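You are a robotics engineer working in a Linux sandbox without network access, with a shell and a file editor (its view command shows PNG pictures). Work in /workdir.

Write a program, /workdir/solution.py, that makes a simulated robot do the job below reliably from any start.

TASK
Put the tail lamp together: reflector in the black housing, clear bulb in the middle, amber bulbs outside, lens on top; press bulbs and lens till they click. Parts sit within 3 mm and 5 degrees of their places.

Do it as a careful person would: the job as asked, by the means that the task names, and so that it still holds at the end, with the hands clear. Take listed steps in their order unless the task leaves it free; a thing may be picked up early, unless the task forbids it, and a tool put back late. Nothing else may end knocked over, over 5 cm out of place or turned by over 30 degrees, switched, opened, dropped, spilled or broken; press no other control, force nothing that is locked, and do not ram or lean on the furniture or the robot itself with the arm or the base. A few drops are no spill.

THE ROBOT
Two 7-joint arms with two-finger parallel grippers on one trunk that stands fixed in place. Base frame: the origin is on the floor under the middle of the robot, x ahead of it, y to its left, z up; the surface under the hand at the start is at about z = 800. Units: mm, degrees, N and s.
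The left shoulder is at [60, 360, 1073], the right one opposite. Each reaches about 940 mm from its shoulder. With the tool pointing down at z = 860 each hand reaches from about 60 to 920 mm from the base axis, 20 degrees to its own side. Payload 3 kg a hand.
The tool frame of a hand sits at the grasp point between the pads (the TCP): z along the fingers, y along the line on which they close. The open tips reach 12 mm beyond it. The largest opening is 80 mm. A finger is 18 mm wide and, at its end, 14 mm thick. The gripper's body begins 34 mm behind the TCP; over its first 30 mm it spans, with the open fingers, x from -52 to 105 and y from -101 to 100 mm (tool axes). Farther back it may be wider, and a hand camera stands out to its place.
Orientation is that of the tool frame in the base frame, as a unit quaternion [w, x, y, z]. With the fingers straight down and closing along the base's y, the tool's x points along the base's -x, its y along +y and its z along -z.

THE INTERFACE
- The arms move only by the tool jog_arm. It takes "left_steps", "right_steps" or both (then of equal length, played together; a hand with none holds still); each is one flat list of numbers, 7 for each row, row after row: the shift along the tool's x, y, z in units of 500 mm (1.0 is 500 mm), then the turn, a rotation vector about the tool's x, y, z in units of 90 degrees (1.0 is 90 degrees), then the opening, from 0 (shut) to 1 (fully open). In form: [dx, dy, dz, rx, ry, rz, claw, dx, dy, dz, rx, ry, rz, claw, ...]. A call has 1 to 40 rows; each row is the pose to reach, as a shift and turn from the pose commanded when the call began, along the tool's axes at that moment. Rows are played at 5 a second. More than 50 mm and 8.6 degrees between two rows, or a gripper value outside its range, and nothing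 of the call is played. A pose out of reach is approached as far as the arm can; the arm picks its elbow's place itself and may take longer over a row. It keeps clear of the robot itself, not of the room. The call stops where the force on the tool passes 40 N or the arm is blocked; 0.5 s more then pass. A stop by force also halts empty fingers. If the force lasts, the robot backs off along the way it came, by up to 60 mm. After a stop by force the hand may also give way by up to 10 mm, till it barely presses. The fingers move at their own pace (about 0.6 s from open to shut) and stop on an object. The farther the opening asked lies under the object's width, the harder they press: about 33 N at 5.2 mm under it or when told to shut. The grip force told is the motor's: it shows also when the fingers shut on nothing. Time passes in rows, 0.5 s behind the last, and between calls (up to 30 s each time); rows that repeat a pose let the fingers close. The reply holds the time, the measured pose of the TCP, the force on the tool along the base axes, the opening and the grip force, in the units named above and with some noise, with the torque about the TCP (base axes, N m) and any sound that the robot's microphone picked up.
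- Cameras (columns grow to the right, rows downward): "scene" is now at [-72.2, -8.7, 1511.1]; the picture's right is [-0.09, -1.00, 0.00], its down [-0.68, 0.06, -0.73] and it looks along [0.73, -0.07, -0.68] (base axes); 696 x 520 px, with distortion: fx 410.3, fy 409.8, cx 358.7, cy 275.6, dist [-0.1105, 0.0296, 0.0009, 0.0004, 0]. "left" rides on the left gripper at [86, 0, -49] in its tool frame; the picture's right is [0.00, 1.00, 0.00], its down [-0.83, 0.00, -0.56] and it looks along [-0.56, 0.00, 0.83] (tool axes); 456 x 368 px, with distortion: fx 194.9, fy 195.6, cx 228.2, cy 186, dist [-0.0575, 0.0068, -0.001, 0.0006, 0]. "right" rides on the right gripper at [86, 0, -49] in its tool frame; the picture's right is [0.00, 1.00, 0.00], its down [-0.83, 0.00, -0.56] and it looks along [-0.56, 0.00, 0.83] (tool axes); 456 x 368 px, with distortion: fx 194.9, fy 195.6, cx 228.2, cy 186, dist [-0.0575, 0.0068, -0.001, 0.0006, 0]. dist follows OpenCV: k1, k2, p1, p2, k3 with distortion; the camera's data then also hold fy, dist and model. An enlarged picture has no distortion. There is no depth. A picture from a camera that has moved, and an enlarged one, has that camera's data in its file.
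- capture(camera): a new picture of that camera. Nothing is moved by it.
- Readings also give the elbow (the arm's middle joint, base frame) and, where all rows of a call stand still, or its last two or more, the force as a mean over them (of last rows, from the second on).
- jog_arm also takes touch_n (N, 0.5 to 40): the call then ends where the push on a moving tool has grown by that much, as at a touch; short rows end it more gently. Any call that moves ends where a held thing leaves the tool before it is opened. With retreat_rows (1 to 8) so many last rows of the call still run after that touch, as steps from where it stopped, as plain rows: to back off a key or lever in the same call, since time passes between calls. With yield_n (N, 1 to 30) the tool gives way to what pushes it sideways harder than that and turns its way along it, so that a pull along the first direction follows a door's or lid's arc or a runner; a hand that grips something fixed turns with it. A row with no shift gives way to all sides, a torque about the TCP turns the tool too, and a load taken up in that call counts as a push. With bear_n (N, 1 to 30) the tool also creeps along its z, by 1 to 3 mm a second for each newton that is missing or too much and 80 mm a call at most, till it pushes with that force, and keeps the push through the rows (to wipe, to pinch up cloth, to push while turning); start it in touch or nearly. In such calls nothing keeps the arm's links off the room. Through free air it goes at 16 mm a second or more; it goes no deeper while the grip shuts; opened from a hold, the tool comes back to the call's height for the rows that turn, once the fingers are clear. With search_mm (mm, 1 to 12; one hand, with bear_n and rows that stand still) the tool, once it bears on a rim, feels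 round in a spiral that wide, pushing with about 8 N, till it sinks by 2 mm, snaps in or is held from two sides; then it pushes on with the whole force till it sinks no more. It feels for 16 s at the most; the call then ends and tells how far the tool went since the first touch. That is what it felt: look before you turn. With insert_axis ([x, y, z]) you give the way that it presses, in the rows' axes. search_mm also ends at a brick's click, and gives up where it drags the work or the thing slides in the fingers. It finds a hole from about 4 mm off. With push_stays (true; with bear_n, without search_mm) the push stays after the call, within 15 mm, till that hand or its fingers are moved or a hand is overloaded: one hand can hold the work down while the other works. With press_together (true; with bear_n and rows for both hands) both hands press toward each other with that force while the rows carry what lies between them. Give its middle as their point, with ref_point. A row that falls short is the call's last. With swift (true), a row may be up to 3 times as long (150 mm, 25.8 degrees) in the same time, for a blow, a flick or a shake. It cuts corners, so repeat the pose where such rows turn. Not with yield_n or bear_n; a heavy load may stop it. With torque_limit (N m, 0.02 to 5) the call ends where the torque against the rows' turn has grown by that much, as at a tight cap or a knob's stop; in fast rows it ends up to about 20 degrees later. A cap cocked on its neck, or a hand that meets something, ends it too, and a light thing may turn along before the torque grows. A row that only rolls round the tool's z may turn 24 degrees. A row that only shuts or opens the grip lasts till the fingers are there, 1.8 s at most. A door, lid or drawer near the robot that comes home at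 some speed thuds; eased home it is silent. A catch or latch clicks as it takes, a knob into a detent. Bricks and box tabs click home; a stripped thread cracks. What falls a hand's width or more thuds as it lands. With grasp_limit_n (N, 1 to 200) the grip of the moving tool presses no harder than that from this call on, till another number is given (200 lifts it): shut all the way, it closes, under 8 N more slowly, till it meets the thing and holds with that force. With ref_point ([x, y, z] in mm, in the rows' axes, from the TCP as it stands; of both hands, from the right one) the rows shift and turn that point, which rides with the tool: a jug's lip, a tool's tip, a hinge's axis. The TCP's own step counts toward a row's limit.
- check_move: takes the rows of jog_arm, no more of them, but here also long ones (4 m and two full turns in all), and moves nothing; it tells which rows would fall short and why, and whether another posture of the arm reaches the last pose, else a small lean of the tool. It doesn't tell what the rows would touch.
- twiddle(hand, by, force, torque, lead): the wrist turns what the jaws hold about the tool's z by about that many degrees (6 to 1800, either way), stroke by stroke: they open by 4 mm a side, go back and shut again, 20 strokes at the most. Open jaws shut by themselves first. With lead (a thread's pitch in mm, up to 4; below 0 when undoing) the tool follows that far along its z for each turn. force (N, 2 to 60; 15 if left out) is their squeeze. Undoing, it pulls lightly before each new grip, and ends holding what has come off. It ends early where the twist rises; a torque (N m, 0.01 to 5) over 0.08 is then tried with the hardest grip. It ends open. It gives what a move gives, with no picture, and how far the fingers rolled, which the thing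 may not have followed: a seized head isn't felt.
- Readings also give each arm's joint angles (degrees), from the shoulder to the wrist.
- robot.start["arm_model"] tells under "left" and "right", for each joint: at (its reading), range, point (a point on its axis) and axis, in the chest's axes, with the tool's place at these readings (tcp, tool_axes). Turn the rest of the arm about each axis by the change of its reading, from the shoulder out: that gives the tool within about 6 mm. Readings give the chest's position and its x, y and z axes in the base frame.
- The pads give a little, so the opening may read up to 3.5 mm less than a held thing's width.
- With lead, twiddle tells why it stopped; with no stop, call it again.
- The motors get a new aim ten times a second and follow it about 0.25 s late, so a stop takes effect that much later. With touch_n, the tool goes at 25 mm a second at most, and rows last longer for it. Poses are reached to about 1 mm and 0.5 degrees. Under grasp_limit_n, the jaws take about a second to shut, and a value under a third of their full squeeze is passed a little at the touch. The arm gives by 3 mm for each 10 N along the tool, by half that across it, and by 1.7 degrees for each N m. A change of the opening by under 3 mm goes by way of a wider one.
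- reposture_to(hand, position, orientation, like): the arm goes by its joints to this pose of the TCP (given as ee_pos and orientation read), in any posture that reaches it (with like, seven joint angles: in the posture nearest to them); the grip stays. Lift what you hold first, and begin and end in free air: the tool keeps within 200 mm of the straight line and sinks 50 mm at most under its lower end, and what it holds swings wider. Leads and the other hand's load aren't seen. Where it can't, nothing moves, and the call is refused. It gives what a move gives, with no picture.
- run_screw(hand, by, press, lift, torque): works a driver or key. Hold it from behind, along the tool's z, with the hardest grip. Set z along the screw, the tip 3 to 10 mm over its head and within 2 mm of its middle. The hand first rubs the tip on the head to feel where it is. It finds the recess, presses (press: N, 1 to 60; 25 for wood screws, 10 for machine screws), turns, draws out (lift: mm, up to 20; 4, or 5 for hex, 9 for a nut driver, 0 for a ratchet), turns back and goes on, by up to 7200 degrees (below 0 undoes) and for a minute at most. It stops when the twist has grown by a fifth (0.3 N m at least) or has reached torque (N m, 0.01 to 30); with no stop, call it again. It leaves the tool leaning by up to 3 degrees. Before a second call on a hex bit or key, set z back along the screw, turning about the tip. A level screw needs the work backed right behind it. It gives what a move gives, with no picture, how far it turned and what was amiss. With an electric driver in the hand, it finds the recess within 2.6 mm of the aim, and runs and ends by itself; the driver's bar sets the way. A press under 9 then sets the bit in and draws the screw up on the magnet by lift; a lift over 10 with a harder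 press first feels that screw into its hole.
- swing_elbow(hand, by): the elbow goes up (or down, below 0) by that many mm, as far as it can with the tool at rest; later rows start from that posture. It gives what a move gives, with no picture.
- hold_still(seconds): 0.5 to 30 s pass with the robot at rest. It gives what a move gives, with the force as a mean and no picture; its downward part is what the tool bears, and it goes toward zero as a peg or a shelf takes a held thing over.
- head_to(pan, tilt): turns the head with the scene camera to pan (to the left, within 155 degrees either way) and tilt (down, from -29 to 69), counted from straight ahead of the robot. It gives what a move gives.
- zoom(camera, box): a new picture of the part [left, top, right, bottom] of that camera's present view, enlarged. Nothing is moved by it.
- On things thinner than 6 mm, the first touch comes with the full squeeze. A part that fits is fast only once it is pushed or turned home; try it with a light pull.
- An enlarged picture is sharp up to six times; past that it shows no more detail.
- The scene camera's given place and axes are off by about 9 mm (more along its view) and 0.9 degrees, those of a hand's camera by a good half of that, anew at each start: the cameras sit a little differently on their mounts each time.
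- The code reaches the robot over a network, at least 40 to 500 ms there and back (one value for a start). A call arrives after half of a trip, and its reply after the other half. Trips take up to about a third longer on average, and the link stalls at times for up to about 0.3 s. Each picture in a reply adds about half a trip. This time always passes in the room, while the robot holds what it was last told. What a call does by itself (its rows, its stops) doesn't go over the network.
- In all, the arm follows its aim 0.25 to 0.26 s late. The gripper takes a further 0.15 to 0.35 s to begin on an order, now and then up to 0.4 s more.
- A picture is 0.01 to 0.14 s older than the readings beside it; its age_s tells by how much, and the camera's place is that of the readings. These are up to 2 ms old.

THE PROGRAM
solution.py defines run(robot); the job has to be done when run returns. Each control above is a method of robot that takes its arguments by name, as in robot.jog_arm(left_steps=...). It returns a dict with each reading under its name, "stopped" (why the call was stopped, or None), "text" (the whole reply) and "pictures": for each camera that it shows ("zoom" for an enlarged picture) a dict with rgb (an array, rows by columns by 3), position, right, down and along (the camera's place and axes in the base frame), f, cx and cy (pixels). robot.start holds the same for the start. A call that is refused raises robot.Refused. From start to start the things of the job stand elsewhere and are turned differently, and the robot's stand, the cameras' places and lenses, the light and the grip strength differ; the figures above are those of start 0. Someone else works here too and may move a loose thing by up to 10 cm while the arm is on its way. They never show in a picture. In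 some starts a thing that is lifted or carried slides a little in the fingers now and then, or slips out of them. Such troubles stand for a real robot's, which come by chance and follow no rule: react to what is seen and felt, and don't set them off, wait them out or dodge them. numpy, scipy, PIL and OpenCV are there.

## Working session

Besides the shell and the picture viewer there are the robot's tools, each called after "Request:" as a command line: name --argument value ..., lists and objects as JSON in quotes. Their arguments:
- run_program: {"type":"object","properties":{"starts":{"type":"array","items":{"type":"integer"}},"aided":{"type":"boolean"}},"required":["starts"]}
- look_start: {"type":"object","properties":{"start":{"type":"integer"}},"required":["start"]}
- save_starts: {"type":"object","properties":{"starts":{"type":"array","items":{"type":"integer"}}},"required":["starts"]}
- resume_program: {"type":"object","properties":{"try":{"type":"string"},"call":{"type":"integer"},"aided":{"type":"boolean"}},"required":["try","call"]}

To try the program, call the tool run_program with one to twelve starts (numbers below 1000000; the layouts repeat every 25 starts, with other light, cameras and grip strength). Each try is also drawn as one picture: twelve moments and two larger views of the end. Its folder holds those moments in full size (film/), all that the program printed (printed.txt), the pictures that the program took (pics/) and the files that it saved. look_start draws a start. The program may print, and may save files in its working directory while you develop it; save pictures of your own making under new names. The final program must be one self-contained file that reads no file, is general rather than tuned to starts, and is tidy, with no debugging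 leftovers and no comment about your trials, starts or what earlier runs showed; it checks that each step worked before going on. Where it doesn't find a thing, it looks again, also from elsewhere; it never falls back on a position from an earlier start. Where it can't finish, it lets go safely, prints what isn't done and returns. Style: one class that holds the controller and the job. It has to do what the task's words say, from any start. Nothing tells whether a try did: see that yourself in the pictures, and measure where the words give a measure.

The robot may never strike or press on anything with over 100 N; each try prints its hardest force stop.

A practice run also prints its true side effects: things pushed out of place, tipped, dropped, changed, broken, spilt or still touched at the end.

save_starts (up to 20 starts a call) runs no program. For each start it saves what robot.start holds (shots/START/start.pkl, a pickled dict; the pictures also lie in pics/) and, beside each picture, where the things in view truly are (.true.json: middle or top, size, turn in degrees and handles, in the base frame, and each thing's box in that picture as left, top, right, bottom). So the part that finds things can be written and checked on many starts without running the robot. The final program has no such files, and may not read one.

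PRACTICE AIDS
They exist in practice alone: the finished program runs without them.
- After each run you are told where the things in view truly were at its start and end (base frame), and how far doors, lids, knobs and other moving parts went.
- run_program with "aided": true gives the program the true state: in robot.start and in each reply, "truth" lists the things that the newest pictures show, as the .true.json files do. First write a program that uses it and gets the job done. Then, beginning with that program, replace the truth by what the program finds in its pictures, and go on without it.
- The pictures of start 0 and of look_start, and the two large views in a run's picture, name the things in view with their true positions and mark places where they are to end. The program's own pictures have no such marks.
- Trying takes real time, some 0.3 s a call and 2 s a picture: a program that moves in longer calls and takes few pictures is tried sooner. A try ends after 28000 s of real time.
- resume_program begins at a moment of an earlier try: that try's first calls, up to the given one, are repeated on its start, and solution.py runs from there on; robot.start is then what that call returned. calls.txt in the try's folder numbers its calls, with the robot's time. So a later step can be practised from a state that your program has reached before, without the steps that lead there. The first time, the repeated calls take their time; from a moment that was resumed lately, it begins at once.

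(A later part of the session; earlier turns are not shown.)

View /tmp/a.png

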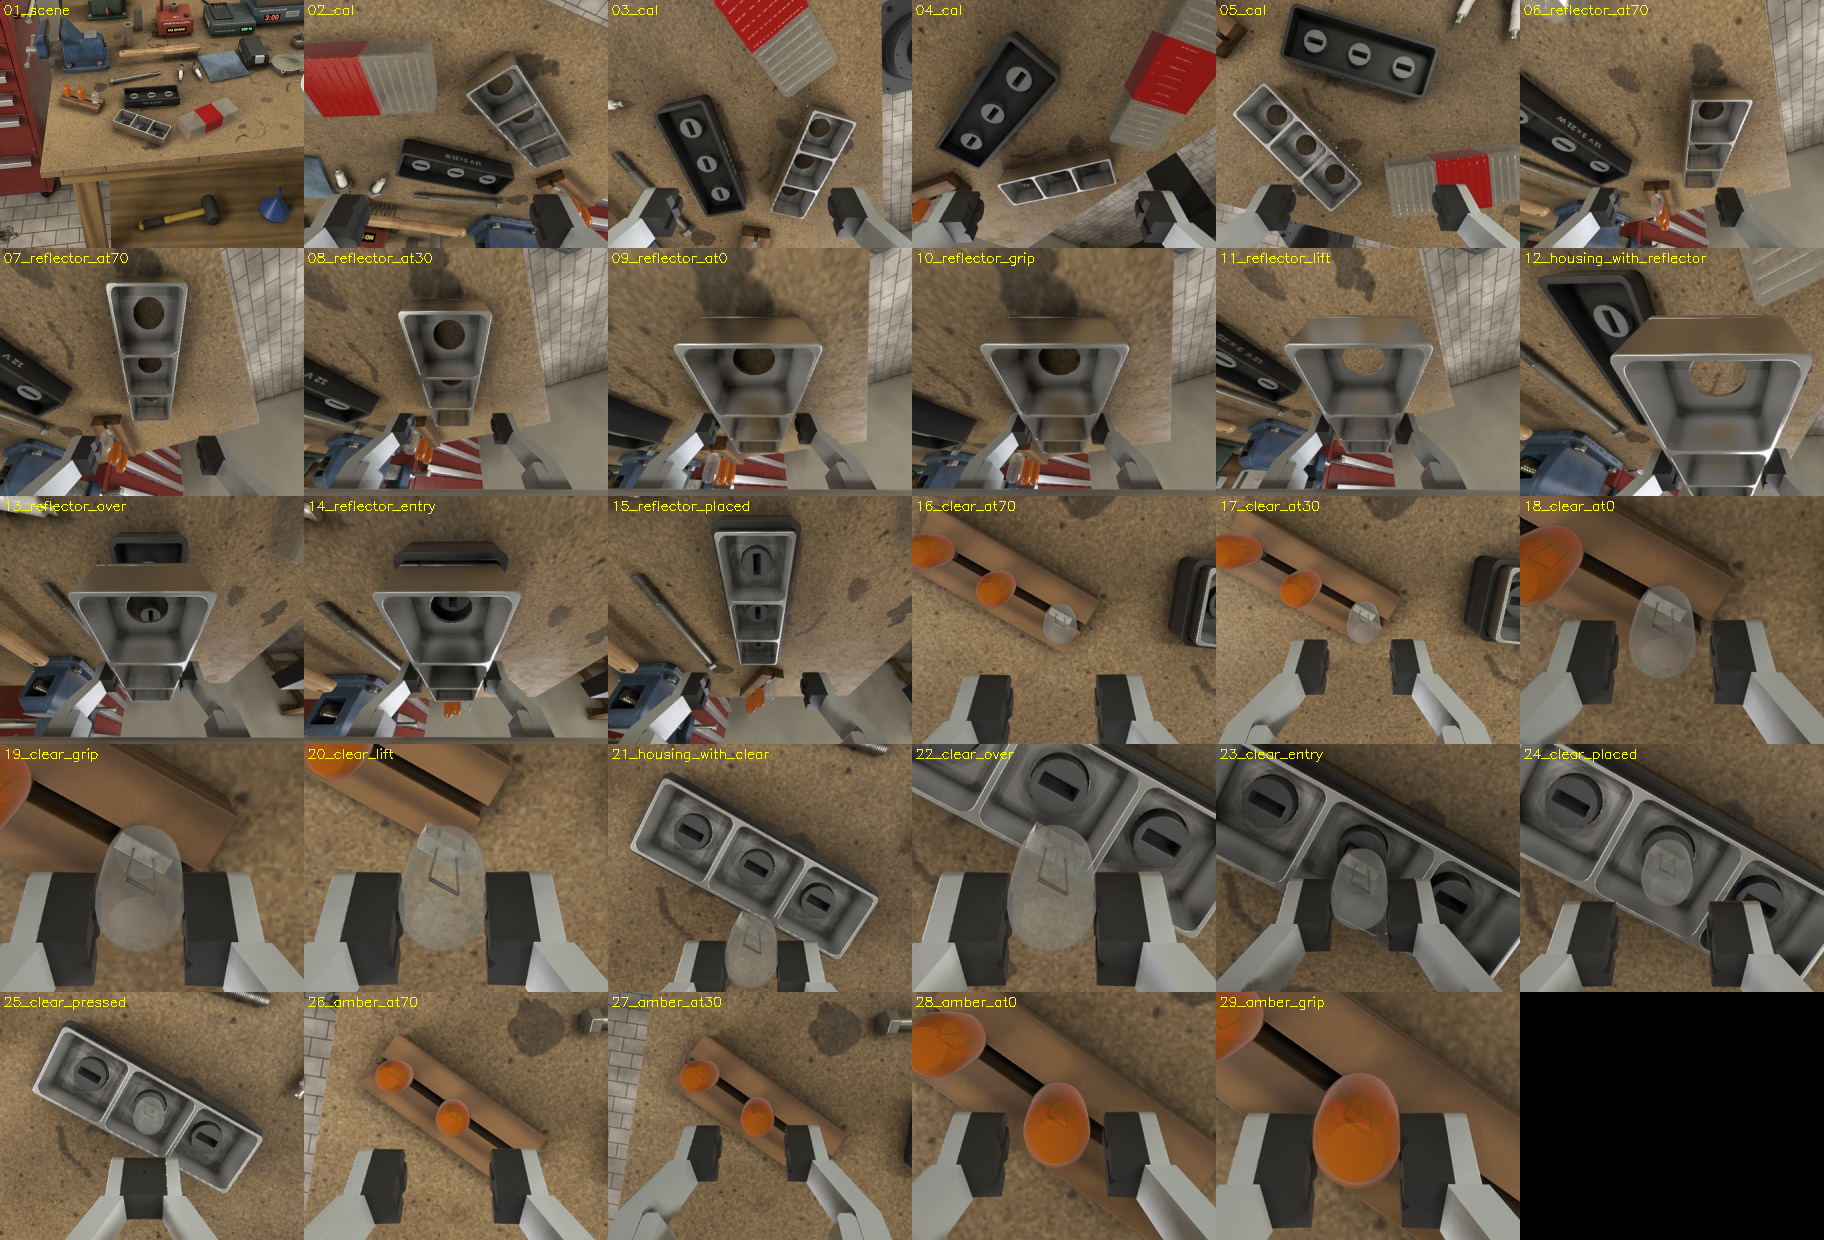

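Request:
run_program --starts '[100,101,102,103,104,105,106,107,108,110,111,112]' --aided true

```text
start 100: the program ran to its end; ended at 250 s after 212 calls; force stops 0; side effects: none; picture: runs/014_start100/film.png
truly, at the start (base frame, mm): tail lamp housing middle [746.0, -118.0, 812.0], turned -94.0 degrees; lamp reflector middle [610.0, -29.0, 813.0], turned -155.0 degrees; amber bulb middle [812.0, 66.0, 830.0], turned -88.0 degrees; clear bulb middle [813.0, 22.0, 830.0], turned -88.0 degrees; amber bulb middle [810.0, 110.0, 830.0], turned -88.0 degrees; tail lamp lens middle [612.0, -200.0, 815.0], turned -112.0 degrees; bulb block middle [812.0, 66.0, 809.0], turned -88.0 degrees; vice jaw middle [950.0, 144.0, 868.0], slid to 36.0 (shut 0.0, open 60.0); vice handle middle [950.0, 153.0, 852.0], turned to 3240.0 degrees (shut 0.0, open 5400.0); used spark plug middle [840.0, -251.0, 810.0], turned -102.0 degrees; new spark plug middle [840.0, -303.0, 810.0], turned -82.0 degrees
truly, at the end (base frame, mm): tail lamp housing middle [750.0, -119.0, 812.0], turned -94.0 degrees; lamp reflector middle [749.0, -119.0, 821.0], turned -94.0 degrees; amber bulb middle [746.0, -169.0, 829.0], turned -93.0 degrees; clear bulb middle [750.0, -119.0, 829.0], turned -94.0 degrees; amber bulb middle [753.0, -69.0, 829.0], turned -94.0 degrees; tail lamp lens middle [750.0, -119.0, 840.0], turned -94.0 degrees
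truly, parts that move: vice jaw slides from 0 (shut) to 60 (open) mm: 36 at the start, 36 to 36 on the way, 36 at the end; vice handle turns from 0 (shut) to 5400 (open) degrees: 3240 at the start, 3240 to 3240 on the way, 3240 at the end; battery pack latch turns from 0 (shut) to 14 (open) degrees: -0 at the start, -0 to -0 on the way, -0 at the end; spark plug tester button slides from 0 (shut) to 3 (open) mm: -0 at the start, -0 to -0 on the way, -0 at the end; contact arm of the spark plug tester turns from 0 (shut) to 108 (open) degrees: 108 at the start, 108 to 108 on the way, 108 at the end; parts scale tare button slides from 0 (shut) to 2 (open) mm: -0 at the start, -0 to -0 on the way, -0 at the end
NO SNAP
NO SNAP
NO SNAP
SOUNDS ['snap', 'snap', 'snap', 'snap']

start 101: the program ran to its end; ended at 219 s after 200 calls; force stops 0; side effects: none; picture: runs/014_start101/film.png
truly, at the start (base frame, mm): tail lamp housing middle [695.0, -226.0, 812.0], turned 84.0 degrees; lamp reflector middle [586.0, -62.0, 813.0], turned -91.0 degrees; amber bulb middle [752.0, -39.0, 830.0], turned -108.0 degrees; clear bulb middle [738.0, -81.0, 830.0], turned -108.0 degrees; amber bulb middle [765.0, 3.0, 830.0], turned -108.0 degrees; tail lamp lens middle [586.0, -258.0, 815.0], turned 102.0 degrees
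truly, at the end (base frame, mm): tail lamp housing middle [696.0, -224.0, 812.0], turned 84.0 degrees; lamp reflector middle [696.0, -225.0, 821.0], turned -96.0 degrees; amber bulb middle [690.0, -274.0, 829.0], turned -96.0 degrees; amber bulb middle [701.0, -175.0, 829.0], turned -96.0 degrees; tail lamp lens middle [696.0, -224.0, 840.0], turned 84.0 degrees
truly, parts that move: vice jaw slides from 0 (shut) to 60 (open) mm: 36 at the start, 36 to 36 on the way, 36 at the end; vice handle turns from 0 (shut) to 5400 (open) degrees: 3240 at the start, 3240 to 3240 on the way, 3240 at the end
NO SNAP
NO SNAP
NO SNAP
MOVED tail lamp lens 30 [ 586.  -258.   799.5] [ 600.  -185.   799.5]
MOVED tail lamp lens 70 [ 600.  -185.   799.5] [ 604.  -166.   799.5]
SOUNDS ['snap', 'snap', 'snap', 'snap']

start 102: the program ran to its end; ended at 44 s after 38 calls; force stops 0; side effects: none; picture: runs/014_start102/film.png
truly, at the start (base frame, mm): tail lamp housing middle [752.0, -152.0, 812.0], turned -87.0 degrees; lamp reflector middle [605.0, 31.0, 813.0], turned -72.0 degrees; amber bulb middle [803.0, 67.0, 830.0], turned -94.0 degrees; clear bulb middle [801.0, 23.0, 830.0], turned -94.0 degrees; amber bulb middle [806.0, 111.0, 830.0], turned -94.0 degrees; tail lamp lens middle [671.0, -322.0, 815.0], turned 166.0 degrees; new spark plug middle [840.0, -303.0, 810.0], turned -82.0 degrees; used spark plug middle [840.0, -251.0, 810.0], turned -102.0 degrees; bulb block middle [803.0, 67.0, 809.0], turned -94.0 degrees; blue rag middle [866.0, -392.0, 803.0], its own corners [[794.0, -336.0, 803.0], [814.0, -464.0, 803.0], [940.0, -448.0, 805.0], [921.0, -320.0, 804.0]], 100% lying open; long engine bolt middle [839.0, -110.0, 808.0],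 turned -80.0 degrees; battery pack latch middle [845.0, -500.0, 831.0], turned to -0.0 degrees (shut 0.0, open 14.0); vice jaw middle [950.0, 144.0, 868.0], slid to 36.0 (shut 0.0, open 60.0); wire brush middle [930.0, -200.0, 820.0], turned -87.0 degrees; vice handle middle [950.0, 153.0, 852.0], turned to 3240.0 degrees (shut 0.0, open 5400.0)
truly, at the end (base frame, mm): tail lamp housing middle [752.0, -152.0, 812.0], turned -87.0 degrees; lamp reflector middle [752.0, -152.0, 821.0], turned -87.0 degrees; amber bulb middle [803.0, 67.0, 830.0], turned -94.0 degrees; clear bulb middle [801.0, 23.0, 830.0], turned -94.0 degrees; amber bulb middle [806.0, 111.0, 830.0], turned -94.0 degrees; tail lamp lens middle [671.0, -322.0, 815.0], turned 166.0 degrees
truly, parts that move: battery pack latch turns from 0 (shut) to 14 (open) degrees: -0 at the start, -0 to -0 on the way, -0 at the end; vice jaw slides from 0 (shut) to 60 (open) mm: 36 at the start, 36 to 36 on the way, 36 at the end; vice handle turns from 0 (shut) to 5400 (open) degrees: 3240 at the start, 3240 to 3240 on the way, 3240 at the end; spark plug tester button slides from 0 (shut) to 3 (open) mm: -0 at the start, -0 to -0 on the way, -0 at the end
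SLID [ 0.12460205  0.17879152 -3.9       ] 0.0
FAILED blocked lamp reflector []

start 103: the program ran to its end; ended at 233 s after 199 calls; force stops 0; side effects: none; picture: runs/014_start103/film.png
truly, at the start (base frame, mm): tail lamp housing middle [756.0, -69.0, 812.0], turned -101.0 degrees; lamp reflector middle [636.0, 86.0, 813.0], turned -85.0 degrees; amber bulb middle [817.0, 103.0, 830.0], turned -76.0 degrees; clear bulb middle [828.0, 60.0, 830.0], turned -76.0 degrees; amber bulb middle [806.0, 146.0, 830.0], turned -76.0 degrees; tail lamp lens middle [655.0, -141.0, 815.0], turned -96.0 degrees; bulb block middle [817.0, 103.0, 809.0], turned -76.0 degrees; used spark plug middle [890.0, -201.0, 810.0], turned -102.0 degrees; new spark plug middle [890.0, -253.0, 810.0], turned -82.0 degrees
truly, at the end (base frame, mm): tail lamp housing middle [760.0, -71.0, 812.0], turned -101.0 degrees; lamp reflector middle [760.0, -71.0, 821.0], turned -101.0 degrees; amber bulb middle [750.0, -120.0, 829.0], turned -101.0 degrees; clear bulb middle [760.0, -71.0, 829.0], turned -98.0 degrees; amber bulb middle [769.0, -21.0, 829.0], turned -100.0 degrees; tail lamp lens middle [760.0, -71.0, 840.0], turned -101.0 degrees
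truly, parts that move: battery pack latch turns from 0 (shut) to 14 (open) degrees: -0 at the start, -0 to -0 on the way, -0 at the end; vice jaw slides from 0 (shut) to 60 (open) mm: 36 at the start, 36 to 36 on the way, 36 at the end; vice handle turns from 0 (shut) to 5400 (open) degrees: 3240 at the start, 3240 to 3240 on the way, 3240 at the end; contact arm of the spark plug tester turns from 0 (shut) to 108 (open) degrees: 108 at the start, 108 to 108 on the way, 108 at the end
NO SNAP
NO SNAP
SLID [-0.58215731 -0.20218883 -0.2       ] 18.0
NO SNAP
SOUNDS ['snap', 'snap', 'snap', 'snap']

start 104: the program ran to its end; ended at 290 s after 201 calls; force stops 0; side effects: none; picture: runs/014_start104/film.png
truly, at the start (base frame, mm): tail lamp housing middle [770.0, -117.0, 812.0], turned -89.0 degrees; lamp reflector middle [673.0, 38.0, 813.0], turned 73.0 degrees; amber bulb middle [793.0, 79.0, 830.0], turned -68.0 degrees; clear bulb middle [810.0, 38.0, 830.0], turned -68.0 degrees; amber bulb middle [777.0, 120.0, 830.0], turned -68.0 degrees; tail lamp lens middle [763.0, -301.0, 815.0], turned -65.0 degrees; new spark plug middle [890.0, -253.0, 810.0], turned -82.0 degrees; used spark plug middle [890.0, -201.0, 810.0], turned -102.0 degrees; blue rag middle [916.0, -342.0, 803.0], its own corners [[844.0, -286.0, 803.0], [864.0, -414.0, 803.0], [990.0, -398.0, 805.0], [971.0, -270.0, 804.0]], 100% lying open; battery pack latch middle [894.0, -450.0, 831.0], turned to -0.0 degrees (shut 0.0, open 14.0); long engine bolt middle [889.0, -60.0, 808.0], turned -80.0 degrees; wire brush middle [980.0, -150.0, 820.0], turned -87.0 degrees; bulb block middle [793.0, 79.0, 809.0], turned -68.0 degrees; battery pack middle [950.0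, -450.0, 822.0], turned -90.0 degrees
truly, at the end (base frame, mm): tail lamp housing middle [773.0, -117.0, 812.0], turned -89.0 degrees; lamp reflector middle [773.0, -117.0, 821.0], turned 91.0 degrees; amber bulb middle [774.0, -167.0, 829.0], turned -89.0 degrees; clear bulb middle [773.0, -117.0, 829.0], turned -89.0 degrees; amber bulb middle [771.0, -67.0, 829.0], turned -88.0 degrees; tail lamp lens middle [773.0, -117.0, 840.0], turned -88.0 degrees
truly, parts that move: battery pack latch turns from 0 (shut) to 14 (open) degrees: -0 at the start, -0 to -0 on the way, -0 at the end; spark plug tester button slides from 0 (shut) to 3 (open) mm: -0 at the start, -0 to -0 on the way, -0 at the end; vice jaw slides from 0 (shut) to 60 (open) mm: 36 at the start, 36 to 36 on the way, 36 at the end; vice handle turns from 0 (shut) to 5400 (open) degrees: 3240 at the start, 3240 to 3240 on the way, 3240 at the end
NO SNAP
NO SNAP
NO SNAP
SOUNDS ['snap', 'snap', 'snap', 'snap']

start 105: the program ran to its end; ended at 71 s after 43 calls; force stops 0; side effects: none; picture: runs/014_start105/film.png
truly, at the start (base frame, mm): tail lamp housing middle [746.0, -209.0, 812.0], turned -87.0 degrees; lamp reflector middle [658.0, -98.0, 813.0], turned 92.0 degrees; amber bulb middle [779.0, -35.0, 830.0], turned -94.0 degrees; clear bulb middle [776.0, -79.0, 830.0], turned -94.0 degrees; amber bulb middle [783.0, 9.0, 830.0], turned -94.0 degrees; tail lamp lens middle [659.0, -407.0, 815.0], turned -103.0 degrees; bulb block middle [779.0, -35.0, 809.0], turned -94.0 degrees; vice jaw middle [950.0, 44.0, 868.0], slid to 36.0 (shut 0.0, open 60.0); vice handle middle [950.0, 53.0, 852.0], turned to 3240.0 degrees (shut 0.0, open 5400.0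)
truly, at the end (base frame, mm): tail lamp housing middle [746.0, -209.0, 812.0], turned -87.0 degrees; lamp reflector middle [746.0, -210.0, 821.0], turned 93.0 degrees; amber bulb middle [779.0, -35.0, 830.0], turned -94.0 degrees; clear bulb middle [776.0, -79.0, 830.0], turned -94.0 degrees; amber bulb middle [783.0, 9.0, 830.0], turned -94.0 degrees; tail lamp lens middle [659.0, -407.0, 815.0], turned -103.0 degrees
truly, parts that move: vice jaw slides from 0 (shut) to 60 (open) mm: 36 at the start, 36 to 36 on the way, 36 at the end; vice handle turns from 0 (shut) to 5400 (open) degrees: 3240 at the start, 3240 to 3240 on the way, 3240 at the end; spark plug tester button slides from 0 (shut) to 3 (open) mm: -0 at the start, -0 to -0 on the way, -0 at the end; contact arm of the spark plug tester turns from 0 (shut) to 108 (open) degrees: 108 at the start, 108 to 108 on the way, 108 at the end
FAILED blocked lamp reflector []

start 106: the program ran to its end; ended at 275 s after 210 calls; force stops 0; side effects: none; picture: runs/014_start106/film.png
truly, at the start (base frame, mm): tail lamp housing middle [770.0, -144.0, 812.0], turned -60.0 degrees; lamp reflector middle [648.0, 93.0, 813.0], turned -87.0 degrees; amber bulb middle [764.0, 88.0, 830.0], turned -105.0 degrees; clear bulb middle [752.0, 45.0, 830.0], turned -105.0 degrees; amber bulb middle [775.0, 130.0, 830.0], turned -105.0 degrees; tail lamp lens middle [660.0, -214.0, 815.0], turned -90.0 degrees; bulb block middle [764.0, 88.0, 809.0], turned -105.0 degrees
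truly, at the end (base frame, mm): tail lamp housing middle [772.0, -146.0, 812.0], turned -59.0 degrees; lamp reflector middle [772.0, -146.0, 821.0], turned -60.0 degrees; amber bulb middle [797.0, -189.0, 829.0], turned -59.0 degrees; clear bulb middle [772.0, -146.0, 829.0], turned -58.0 degrees; amber bulb middle [747.0, -103.0, 829.0], turned -59.0 degrees; tail lamp lens middle [772.0, -146.0, 840.0], turned -60.0 degrees
truly, parts that move: battery pack latch turns from 0 (shut) to 14 (open) degrees: -0 at the start, -0 to -0 on the way, -0 at the end; vice jaw slides from 0 (shut) to 60 (open) mm: 36 at the start, 36 to 36 on the way, 36 at the end; vice handle turns from 0 (shut) to 5400 (open) degrees: 3240 at the start, 3240 to 3240 on the way, 3240 at the end; contact arm of the spark plug tester turns from 0 (shut) to 108 (open) degrees: 108 at the start, 108 to 108 on the way, 108 at the end
NO SNAP
NO SNAP
NO SNAP
SOUNDS ['snap', 'snap', 'snap', 'snap']

start 107: the program ran to its end; ended at 241 s after 190 calls; force stops 0; side effects: none; picture: runs/014_start107/film.png
truly, at the start (base frame, mm): tail lamp housing middle [723.0, -123.0, 812.0], turned -88.0 degrees; lamp reflector middle [628.0, 3.0, 813.0], turned -87.0 degrees; amber bulb middle [795.0, 60.0, 830.0], turned -61.0 degrees; clear bulb middle [817.0, 22.0, 830.0], turned -61.0 degrees; amber bulb middle [774.0, 99.0, 830.0], turned -61.0 degrees; tail lamp lens middle [596.0, -199.0, 815.0], turned -105.0 degrees
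truly, at the end (base frame, mm): tail lamp housing middle [725.0, -123.0, 812.0], turned -88.0 degrees; lamp reflector middle [725.0, -123.0, 821.0], turned -89.0 degrees; amber bulb middle [726.0, -173.0, 829.0], turned -88.0 degrees; clear bulb middle [725.0, -123.0, 829.0], turned -89.0 degrees; amber bulb middle [723.0, -73.0, 829.0], turned -88.0 degrees; tail lamp lens middle [725.0, -123.0, 840.0], turned -88.0 degrees
truly, parts that move: battery pack latch turns from 0 (shut) to 14 (open) degrees: -0 at the start, -0 to -0 on the way, -0 at the end; vice jaw slides from 0 (shut) to 60 (open) mm: 36 at the start, 36 to 36 on the way, 36 at the end; vice handle turns from 0 (shut) to 5400 (open) degrees: 3240 at the start, 3240 to 3240 on the way, 3240 at the end; spark plug tester button slides from 0 (shut) to 3 (open) mm: -0 at the start, -0 to -0 on the way, -0 at the end; contact arm of the spark plug tester turns from 0 (shut) to 108 (open) degrees: 108 at the start, 108 to 108 on the way, 108 at the end
SLID [-0.52809842 -0.18337945 -3.5       ] 15.0
NO SNAP
NO SNAP
SLID [ 0.56130929 -0.20209866  0.6       ] 15.0
NO SNAP
SOUNDS ['snap', 'snap', 'snap', 'snap']

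start 108: the program ran to its end; ended at 249 s after 196 calls; force stops 0; side effects: none; picture: runs/014_start108/film.png
truly, at the start (base frame, mm): tail lamp housing middle [753.0, -102.0, 812.0], turned 140.0 degrees; lamp reflector middle [615.0, -136.0, 813.0], turned 122.0 degrees; amber bulb middle [700.0, 71.0, 830.0], turned -39.0 degrees; clear bulb middle [734.0, 43.0, 830.0], turned -39.0 degrees; amber bulb middle [666.0, 99.0, 830.0], turned -39.0 degrees; tail lamp lens middle [751.0, -325.0, 815.0], turned -58.0 degrees; vice jaw middle [711.0, 208.0, 868.0], slid to 36.0 (shut 0.0, open 60.0); vice handle middle [705.0, 214.0, 852.0], turned to 3240.0 degrees (shut 0.0, open 5400.0); parts scale tare button middle [671.0, 508.0, 979.0], slid to -0.0 (shut 0.0, open 2.0); bulb block middle [700.0, 71.0, 809.0], turned -39.0 degrees; long engine bolt middle [812.0, -50.0, 808.0], turned -35.0 degrees; used spark plug middle [913.0, -149.0, 810.0], turned -57.0 degrees; drive boss middle [933.0, 85.0, 837.0], turned -45.0 degrees; parts scale middle [693.0, 608.0, 969.0], turned -45.0 degrees; new spark plug middle [949.0, -186.0, 810.0], turned -37.0 degrees
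truly, at the end (base frame, mm): tail lamp housing middle [756.0, -101.0, 812.0], turned 140.0 degrees; lamp reflector middle [756.0, -100.0, 821.0], turned 140.0 degrees; amber bulb middle [794.0, -133.0, 829.0], turned -40.0 degrees; clear bulb middle [756.0, -101.0, 829.0], turned -40.0 degrees; amber bulb middle [718.0, -69.0, 829.0], turned -38.0 degrees; tail lamp lens middle [756.0, -101.0, 840.0], turned -40.0 degrees; steel parts dish middle [481.0, 707.0, 981.0], turned -45.0 degrees; top tool cabinet drawer middle [517.0, 687.0, 872.0], slid to 0.0 (shut 0.0, open 375.0); parts scale middle [693.0, 608.0, 969.0], turned -45.0 degrees; vice jaw middle [711.0, 208.0, 868.0], slid to 36.0 (shut 0.0, open 60.0); vice handle middle [705.0, 214.0, 852.0], turned to 3240.0 degrees (shut 0.0, open 5400.0); second tool cabinet drawer middle [517.0, 687.0, 779.0], slid to 0.0 (shut 0.0, open 375.0)
truly, parts that move: vice jaw slides from 0 (shut) to 60 (open) mm: 36 at the start, 36 to 36 on the way, 36 at the end; vice handle turns from 0 (shut) to 5400 (open) degrees: 3240 at the start, 3240 to 3240 on the way, 3240 at the end; parts scale tare button slides from 0 (shut) to 2 (open) mm: -0 at the start, -0 to -0 on the way, -0 at the end; top tool cabinet drawer slides from 0 (shut) to 375 (open) mm: 0 at the start, 0 to 0 on the way, 0 at the end; second tool cabinet drawer slides from 0 (shut) to 375 (open) mm: 0 at the start, 0 to 0 on the way, 0 at the end; spark plug tester button slides from 0 (shut) to 3 (open) mm: -0 at the start, -0 to -0 on the way, -0 at the end; battery pack latch turns from 0 (shut) to 14 (open) degrees: -0 at the start, -0 to -0 on the way, -0 at the end
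MOVED lamp reflector 30 [ 615. -136.  800.] [ 554. -167.  800.]
NO SNAP
NO SNAP
NO SNAP
SOUNDS ['snap', 'snap', 'snap', 'snap']

start 110: the program ran to its end; ended at 210 s after 186 calls; force stops 0; side effects: none; picture: runs/014_start110/film.png
truly, at the start (base frame, mm): tail lamp housing middle [731.0, -115.0, 812.0], turned -89.0 degrees; lamp reflector middle [561.0, 13.0, 813.0], turned 82.0 degrees; amber bulb middle [647.0, 95.0, 830.0], turned -84.0 degrees; clear bulb middle [652.0, 51.0, 830.0], turned -84.0 degrees; amber bulb middle [642.0, 139.0, 830.0], turned -84.0 degrees; tail lamp lens middle [640.0, -181.0, 815.0], turned 100.0 degrees; bulb block middle [647.0, 95.0, 809.0], turned -84.0 degrees; new spark plug middle [840.0, -253.0, 810.0], turned -82.0 degrees; used spark plug middle [840.0, -201.0, 810.0], turned -102.0 degrees; blue rag middle [866.0, -342.0, 803.0], its own corners [[794.0, -286.0, 803.0], [814.0, -414.0, 803.0], [940.0, -398.0, 805.0], [921.0, -270.0, 804.0]], 100% lying open; battery pack latch middle [844.0, -450.0, 831.0], turned to -0.0 degrees (shut 0.0, open 14.0); long engine bolt middle [839.0, -60.0, 808.0], turned -80.0 degrees
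truly, at the end (base frame, mm): tail lamp housing middle [734.0, -113.0, 812.0], turned -89.0 degrees; lamp reflector middle [734.0, -113.0, 821.0], turned 91.0 degrees; amber bulb middle [735.0, -163.0, 829.0], turned -89.0 degrees; clear bulb middle [734.0, -113.0, 829.0], turned -89.0 degrees; amber bulb middle [733.0, -63.0, 829.0], turned -89.0 degrees; tail lamp lens middle [734.0, -113.0, 840.0], turned 91.0 degrees
truly, parts that move: battery pack latch turns from 0 (shut) to 14 (open) degrees: -0 at the start, -0 to -0 on the way, -0 at the end; spark plug tester button slides from 0 (shut) to 3 (open) mm: -0 at the start, -0 to -0 on the way, -0 at the end; vice jaw slides from 0 (shut) to 60 (open) mm: 36 at the start, 36 to 36 on the way, 36 at the end; vice handle turns from 0 (shut) to 5400 (open) degrees: 3240 at the start, 3240 to 3240 on the way, 3240 at the end
SLID [-0.150108    0.29820907 -4.8       ] 0.0
NO SNAP
NO SNAP
NO SNAP
SOUNDS ['snap', 'snap', 'snap', 'snap']

start 111: the program ran to its end; ended at 268 s after 194 calls; force stops 0; side effects: none; picture: runs/014_start111/film.png
truly, at the start (base frame, mm): tail lamp housing middle [721.0, -61.0, 812.0], turned -82.0 degrees; lamp reflector middle [591.0, 124.0, 813.0], turned -74.0 degrees; amber bulb middle [699.0, 150.0, 830.0], turned -68.0 degrees; clear bulb middle [715.0, 109.0, 830.0], turned -68.0 degrees; amber bulb middle [682.0, 191.0, 830.0], turned -68.0 degrees; tail lamp lens middle [600.0, -96.0, 815.0], turned -85.0 degrees; new spark plug middle [840.0, -203.0, 810.0], turned -82.0 degrees; used spark plug middle [840.0, -151.0, 810.0], turned -102.0 degrees; bulb block middle [699.0, 150.0, 809.0], turned -68.0 degrees; blue rag middle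 [866.0, -292.0, 803.0], its own corners [[794.0, -236.0, 803.0], [814.0, -364.0, 803.0], [940.0, -348.0, 805.0], [921.0, -220.0, 804.0]], 100% lying open; long engine bolt middle [839.0, -10.0, 808.0], turned -80.0 degrees; battery pack latch middle [844.0, -400.0, 831.0], turned to -0.0 degrees (shut 0.0, open 14.0); wire brush middle [930.0, -100.0, 820.0], turned -87.0 degrees
truly, at the end (base frame, mm): tail lamp housing middle [726.0, -60.0, 812.0], turned -82.0 degrees; lamp reflector middle [726.0, -60.0, 821.0], turned -82.0 degrees; amber bulb middle [733.0, -110.0, 829.0], turned -83.0 degrees; clear bulb middle [726.0, -60.0, 829.0], turned -82.0 degrees; amber bulb middle [719.0, -11.0, 829.0], turned -82.0 degrees; tail lamp lens middle [726.0, -60.0, 840.0], turned -81.0 degrees
truly, parts that move: battery pack latch turns from 0 (shut) to 14 (open) degrees: -0 at the start, -0 to -0 on the way, -0 at the end; spark plug tester button slides from 0 (shut) to 3 (open) mm: -0 at the start, -0 to -0 on the way, -0 at the end; vice jaw slides from 0 (shut) to 60 (open) mm: 36 at the start, 36 to 36 on the way, 36 at the end; vice handle turns from 0 (shut) to 5400 (open) degrees: 3240 at the start, 3240 to 3240 on the way, 3240 at the end
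NO SNAP
SLID [ 0.61326704 -0.33294322  0.4       ] 12.0
NO SNAP
NO SNAP
SOUNDS ['snap', 'snap', 'snap', 'snap']

start 112: the program ran to its end; ended at 217 s after 173 calls; force stops 0; side effects: none; picture: runs/014_start112/film.png
truly, at the start (base frame, mm): tail lamp housing middle [731.0, -150.0, 812.0], turned 73.0 degrees; lamp reflector middle [647.0, 31.0, 813.0], turned -95.0 degrees; amber bulb middle [740.0, 38.0, 830.0], turned -95.0 degrees; clear bulb middle [736.0, -6.0, 830.0], turned -95.0 degrees; amber bulb middle [744.0, 82.0, 830.0], turned -95.0 degrees; tail lamp lens middle [605.0, -242.0, 815.0], turned 71.0 degrees; new spark plug middle [840.0, -303.0, 810.0], turned -82.0 degrees; used spark plug middle [840.0, -251.0, 810.0], turned -102.0 degrees; bulb block middle [740.0, 38.0, 809.0], turned -95.0 degrees; blue rag middle [866.0, -392.0, 803.0], its own corners [[794.0, -336.0, 803.0], [814.0, -464.0, 803.0], [940.0, -448.0, 805.0], [921.0, -320.0, 804.0]], 100% lying open; battery pack latch middle [845.0, -500.0, 831.0], turned to -0.0 degrees (shut 0.0, open 14.0); long engine bolt middle [839.0, -110.0, 808.0], turned -80.0 degrees
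truly, at the end (base frame, mm): tail lamp housing middle [733.0, -150.0, 812.0], turned 73.0 degrees; lamp reflector middle [733.0, -150.0, 821.0], turned -107.0 degrees; amber bulb middle [718.0, -198.0, 829.0], turned -107.0 degrees; clear bulb middle [733.0, -150.0, 829.0], turned -107.0 degrees; amber bulb middle [748.0, -102.0, 829.0], turned -108.0 degrees; tail lamp lens middle [733.0, -150.0, 840.0], turned 73.0 degrees
truly, parts that move: battery pack latch turns from 0 (shut) to 14 (open) degrees: -0 at the start, -0 to -0 on the way, -0 at the end; vice jaw slides from 0 (shut) to 60 (open) mm: 36 at the start, 36 to 36 on the way, 36 at the end; spark plug tester button slides from 0 (shut) to 3 (open) mm: -0 at the start, -0 to -0 on the way, -0 at the end; vice handle turns from 0 (shut) to 5400 (open) degrees: 3240 at the start, 3240 to 3240 on the way, 3240 at the end
NO SNAP
SLID [-0.31346648 -0.11207131  0.4       ] -10.0
NO SNAP
SLID [-0.36124267 -0.11641301 -0.3       ] 3.0
NO SNAP
SOUNDS ['snap', 'snap', 'snap', 'snap']
```

```bash
cd /workdir; for s in 102 105; do echo == $s; grep -A14 "INHAND reflector lift" runs/014_start$s/log.txt | cut -c1-170 | tail -12;  grep -B3 -A3 "depth" runs/014_start$s/log.txt | cut -c1-200; done; echo; grep -B4 -A9 "touch \[" runs/014_start100/log.txt | head -14 | cut -c1-230; for s in 102 103 107 110 111 112; do echo == $s; grep -B1 INHAND runs/014_start$s/log.txt | grep -v '^--' | paste - - | awk '{$1=$1};1' | sed 's/T .*\] \(-\?[0-9.]*\) \([0-9]*\) \[.*INHAND/tilt \2/' ; done
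```

```text
== 102
32.6 r  [751.2, -153.4, 891.3] F [-0.3, -0.6, -0.3] op 48.4 18.8 q4,7 83.3 -69.2   
   T lamp reflector [751.0, -153.0, 874.0] -87.0 0 [861.0, 887.0]
   INHAND reflector over [ 0.1  0.2 -3.9] 0.0 48.4
SLID [ 0.12460205  0.17879152 -3.9       ] 0.0
34.9 r {'touch_n': 4} [753.0, -152.7, 856.9] F [-0.2, -0.3, 0.2] op 48.4 19.1 q4,7 82.8 -68.8   
35.9 r {'touch_n': 4} [752.1, -152.7, 857.1] F [-0.1, -0.6, 0.4] op 48.4 18.6 q4,7 83.1 -68.8   
   T lamp reflector [752.0, -152.0, 840.0] -87.0 0 [826.0, 853.0]
   T tail lamp housing [752.0, -152.0, 812.0] -87.0 0 [800.0, 824.0]
37.7 r {'touch_n': 4} [752.3, -152.1, 853.8] F [0.2, -0.3, 0.7] op 48.4 18.8 q4,7 82.9 -68.9 stopped in row 6 (right hand): the force on the tool changed by as much as wa
   depth 23.5 seat 11.5
   T lamp reflector [752.0, -151.0, 836.0] -87.0 0 [823.0, 849.0]
   T tail lamp housing [752.0, -152.0, 812.0] -87.0 0 [800.0, 824.0]
   T lamp reflector [752.0, -152.0, 840.0] -87.0 0 [826.0, 853.0]
   T tail lamp housing [752.0, -152.0, 812.0] -87.0 0 [800.0, 824.0]
37.7 r {'touch_n': 4} [752.3, -152.1, 853.8] F [0.2, -0.3, 0.7] op 48.4 18.8 q4,7 82.9 -68.9 stopped in row 6 (right hand): the force on the tool changed by as much as was asked; the commanded pose no
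   depth 23.5 seat 11.5
   T lamp reflector [752.0, -151.0, 836.0] -87.0 0 [823.0, 849.0]
   T tail lamp housing [752.0, -152.0, 812.0] -87.0 0 [800.0, 824.0]
FAILED blocked lamp reflector []
== 105
51.2 r  [743.7, -205.4, 886.4] F [-0.2, -0.6, -0.3] op 48.3 19.3 q4,7 89.6 -72.8   
   T lamp reflector [744.0, -206.0, 874.0] 93.0 0 [861.0, 888.0]
   INHAND reflector over [-1.  -0.3 -0.1] 0.0 48.3
54.6 r {'touch_n': 4} [744.7, -208.0, 852.2] F [0.2, 0.1, -0.5] op 48.3 19.5 q4,7 89.5 -72.6   
56.0 r {'touch_n': 4} [745.7, -208.3, 851.8] F [-0.7, -0.3, 0.2] op 48.3 19.1 q4,7 89.2 -72.6   
57.3 r {'touch_n': 4} [746.7, -209.5, 851.7] F [-0.3, 0.4, -0.8] op 48.3 19.6 q4,7 89.1 -72.8   
58.7 r {'touch_n': 4} [746.5, -210.3, 852.9] F [-0.4, -0.5, 0.6] op 48.3 19.6 q4,7 89.2 -72.8   
   T lamp reflector [746.0, -211.0, 840.0] 93.0 0 [827.0, 854.0]
   T tail lamp housing [746.0, -209.0, 812.0] -87.0 0 [800.0, 824.0]
61.7 r {'touch_n': 4} [746.6, -209.9, 848.0] F [0.4, 0.4, -1.1] op 48.3 19.3 q4,7 89.0 -72.7 stopped in row 6 (right hand): the force on the tool changed by as much as wa
   depth 22.7 seat 11.5
   T lamp reflector [747.0, -210.0, 836.0] 93.0 1 [822.0, 849.0]
   T lamp reflector [746.0, -211.0, 840.0] 93.0 0 [827.0, 854.0]
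   T tail lamp housing [746.0, -209.0, 812.0] -87.0 0 [800.0, 824.0]
61.7 r {'touch_n': 4} [746.6, -209.9, 848.0] F [0.4, 0.4, -1.1] op 48.3 19.3 q4,7 89.0 -72.7 stopped in row 6 (right hand): the force on the tool changed by as much as was asked; the commanded pose no
   depth 22.7 seat 11.5
   T lamp reflector [747.0, -210.0, 836.0] 93.0 1 [822.0, 849.0]
   T tail lamp housing [746.0, -209.0, 812.0] -87.0 0 [800.0, 824.0]
FAILED blocked lamp reflector []

82.9 r  [735.0, -117.5, 863.9] F [0.2, 0.5, -1.1] op 0.0 24.1 q4,7 102.8 -109.2   
83.9 r  [736.0, -116.6, 864.0] F [0.3, 0.6, 0.3] op 0.0 24.5 q4,7 102.5 -109.3   
84.9 r  [736.1, -117.4, 864.0] F [-0.2, -0.2, -0.2] op 0.0 24.5 q4,7 102.6 -109.3   
86.6 r {'touch_n': 3} [736.5, -117.3, 860.2] F [-0.3, 0.1, 0.0] op 0.0 23.8 q4,7 102.3 -109.0 stopped in row 5 (right hand): the force on the tool changed by as much as was asked; the commanded pose now l snap 
   touch [ 0.5 -0.1  1.1]
87.8 r  [737.2, -118.0, 860.4] F [-1.8, 1.3, 1.6] op 0.0 23.9 q4,7 102.2 -109.1   
89.0 r  [737.7, -118.2, 860.1] F [-0.9, 0.0, 6.0] op 0.0 23.9 q4,7 102.1 -108.9   
90.2 r  [737.8, -118.2, 860.0] F [-1.1, -1.4, 7.8] op 0.0 24.0 q4,7 102.1 -108.8   
91.4 r  [737.7, -118.2, 860.0] F [-0.1, -0.9, 10.9] op 0.0 24.7 q4,7 102.1 -108.4   
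92.6 r  [737.9, -118.1, 859.9] F [-2.3, -1.4, 12.6] op 0.0 24.4 q4,7 102.0 -108.5   
93.7 r  [737.8, -118.0, 859.9] F [-1.9, -3.0, 16.7] op 0.0 24.1 q4,7 102.0 -108.0   
94.9 r  [737.9, -118.0, 859.8] F [-1.2, -2.6, 17.3] op 0.0 23.5 q4,7 102.0 -107.9   
96.1 r  [737.9, -117.9, 859.8] F [-2.3, -2.8, 20.8] op 0.0 24.6 q4,7 102.0 -107.7   
NO SNAP
== 102
tilt 0 reflector lift [ 0.5 -0.1 0.2] 0.0 48.4
tilt 0 reflector over [ 0.1 0.2 -3.9] 0.0 48.4
== 103
tilt 0 reflector lift [0.2 0.1 0.4] 0.0 48.2
tilt 0 reflector over [0.1 0.4 0.3] 0.0 48.2
tilt 0 clear lift [-0.1 -0.1 0.4] 1.0 18.6
tilt 0 clear over [-0. -0.4 0. ] 1.0 18.6
tilt 0 amber lift [-0.8 -0.1 0.3] 0.0 19.0
tilt 0 amber over [-0.9 0.3 0.4] 0.0 19.0
tilt 0 amber lift [-0.5 0.4 0.7] 0.0 19.0
tilt 0 amber over [-0.6 -0.2 -0.2] 18.0 18.9
tilt 0 lens lift [-0. 0.3 0.7] 0.0 57.6
tilt 0 lens over [0.1 0.5 0.8] 0.0 57.6
== 107
tilt 0 reflector lift [ 0.1 0.4 -0.3] 0.0 48.3
tilt 0 reflector over [ 0.5 -0.5 0.7] -1.0 48.3
tilt 3 clear lift [ 0.4 0.1 -0.2] 14.0 18.5
tilt 2 clear over [-0.5 -0.2 -3.5] 15.0 18.4
tilt 1 amber lift [-0.7 -0. 1.2] 1.0 19.1
tilt 1 amber over [-0.1 -0.4 0.6] 1.0 19.1
tilt 0 amber lift [0.6 0. 0.5] 0.0 19.3
tilt 0 amber over [ 0.6 -0.2 0.6] 15.0 18.7
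tilt 0 lens lift [0.6 0.1 0.5] 0.0 57.8
tilt 0 lens over [-0.1 -0.3 -0.2] 0.0 57.8
== 110
tilt 0 reflector lift [0.1 0.1 0.4] 0.0 48.4
tilt 0 reflector over [-0.2 0.3 -4.8] 0.0 48.3
tilt 0 clear lift [0.5 0.3 0.1] 0.0 19.3
tilt 0 clear over [-0.3 -0.2 0.2] 0.0 19.3
tilt 0 amber lift [-0.8 -0. 0.4] 0.0 19.2
tilt 0 amber over [-0.4 -0.2 0.5] 0.0 19.2
tilt 0 amber lift [-0.5 0.3 0.6] 0.0 19.2
tilt 0 amber over [-0.4 0.3 0.7] 0.0 19.2
tilt 0 lens lift [-0.4 0.7 0.2] 0.0 58.1
tilt 0 lens over [-0.5 -0.6 0.3] 0.0 58.1
== 111
tilt 0 reflector lift [ 0.5 -0. 0.1] 0.0 48.5
tilt 0 reflector over [ 0.6 -0. 0.2] 0.0 48.5
tilt 0 clear lift [-0.9 -0.4 1. ] 0.0 19.1
tilt 0 clear over [-0. 0.1 1.4] 0.0 19.1
tilt 0 amber lift [ 0.1 -0.2 1.5] 0.0 19.2
tilt 0 amber over [ 0.6 -0.3 0.4] 12.0 18.6
tilt 0 amber lift [-0.3 -0.1 0.4] 0.0 19.2
tilt 0 amber over [0.3 0. 0.4] 0.0 19.2
tilt 0 lens lift [ 0.1 -0.4 0.7] 0.0 57.7
tilt 0 lens over [-0.5 0. 0.2] 1.0 57.7
== 112
tilt 0 reflector lift [ 0.4 0.1 -0.4] 0.0 48.6
tilt 0 reflector over [ 0.5 0.6 -0.6] 0.0 48.6
tilt 1 clear lift [-0.2 0.2 0.5] 0.0 19.3
tilt 1 clear over [-0.3 -0.1 0.6] 0.0 19.3
tilt 1 amber lift [-0.5 -0.2 0.7] 0.0 19.0
tilt 0 amber over [-0.3 -0.1 0.4] -10.0 18.7
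tilt 1 amber lift [-0.7 0.1 -0.6] 3.0 18.9
tilt 0 amber over [-0.4 -0.1 -0.3] 3.0 18.9
tilt 0 lens lift [0.2 0.1 0.6] 0.0 57.7
tilt 0 lens over [ 0.1 -0.3 0.1] 0.0 57.7
```

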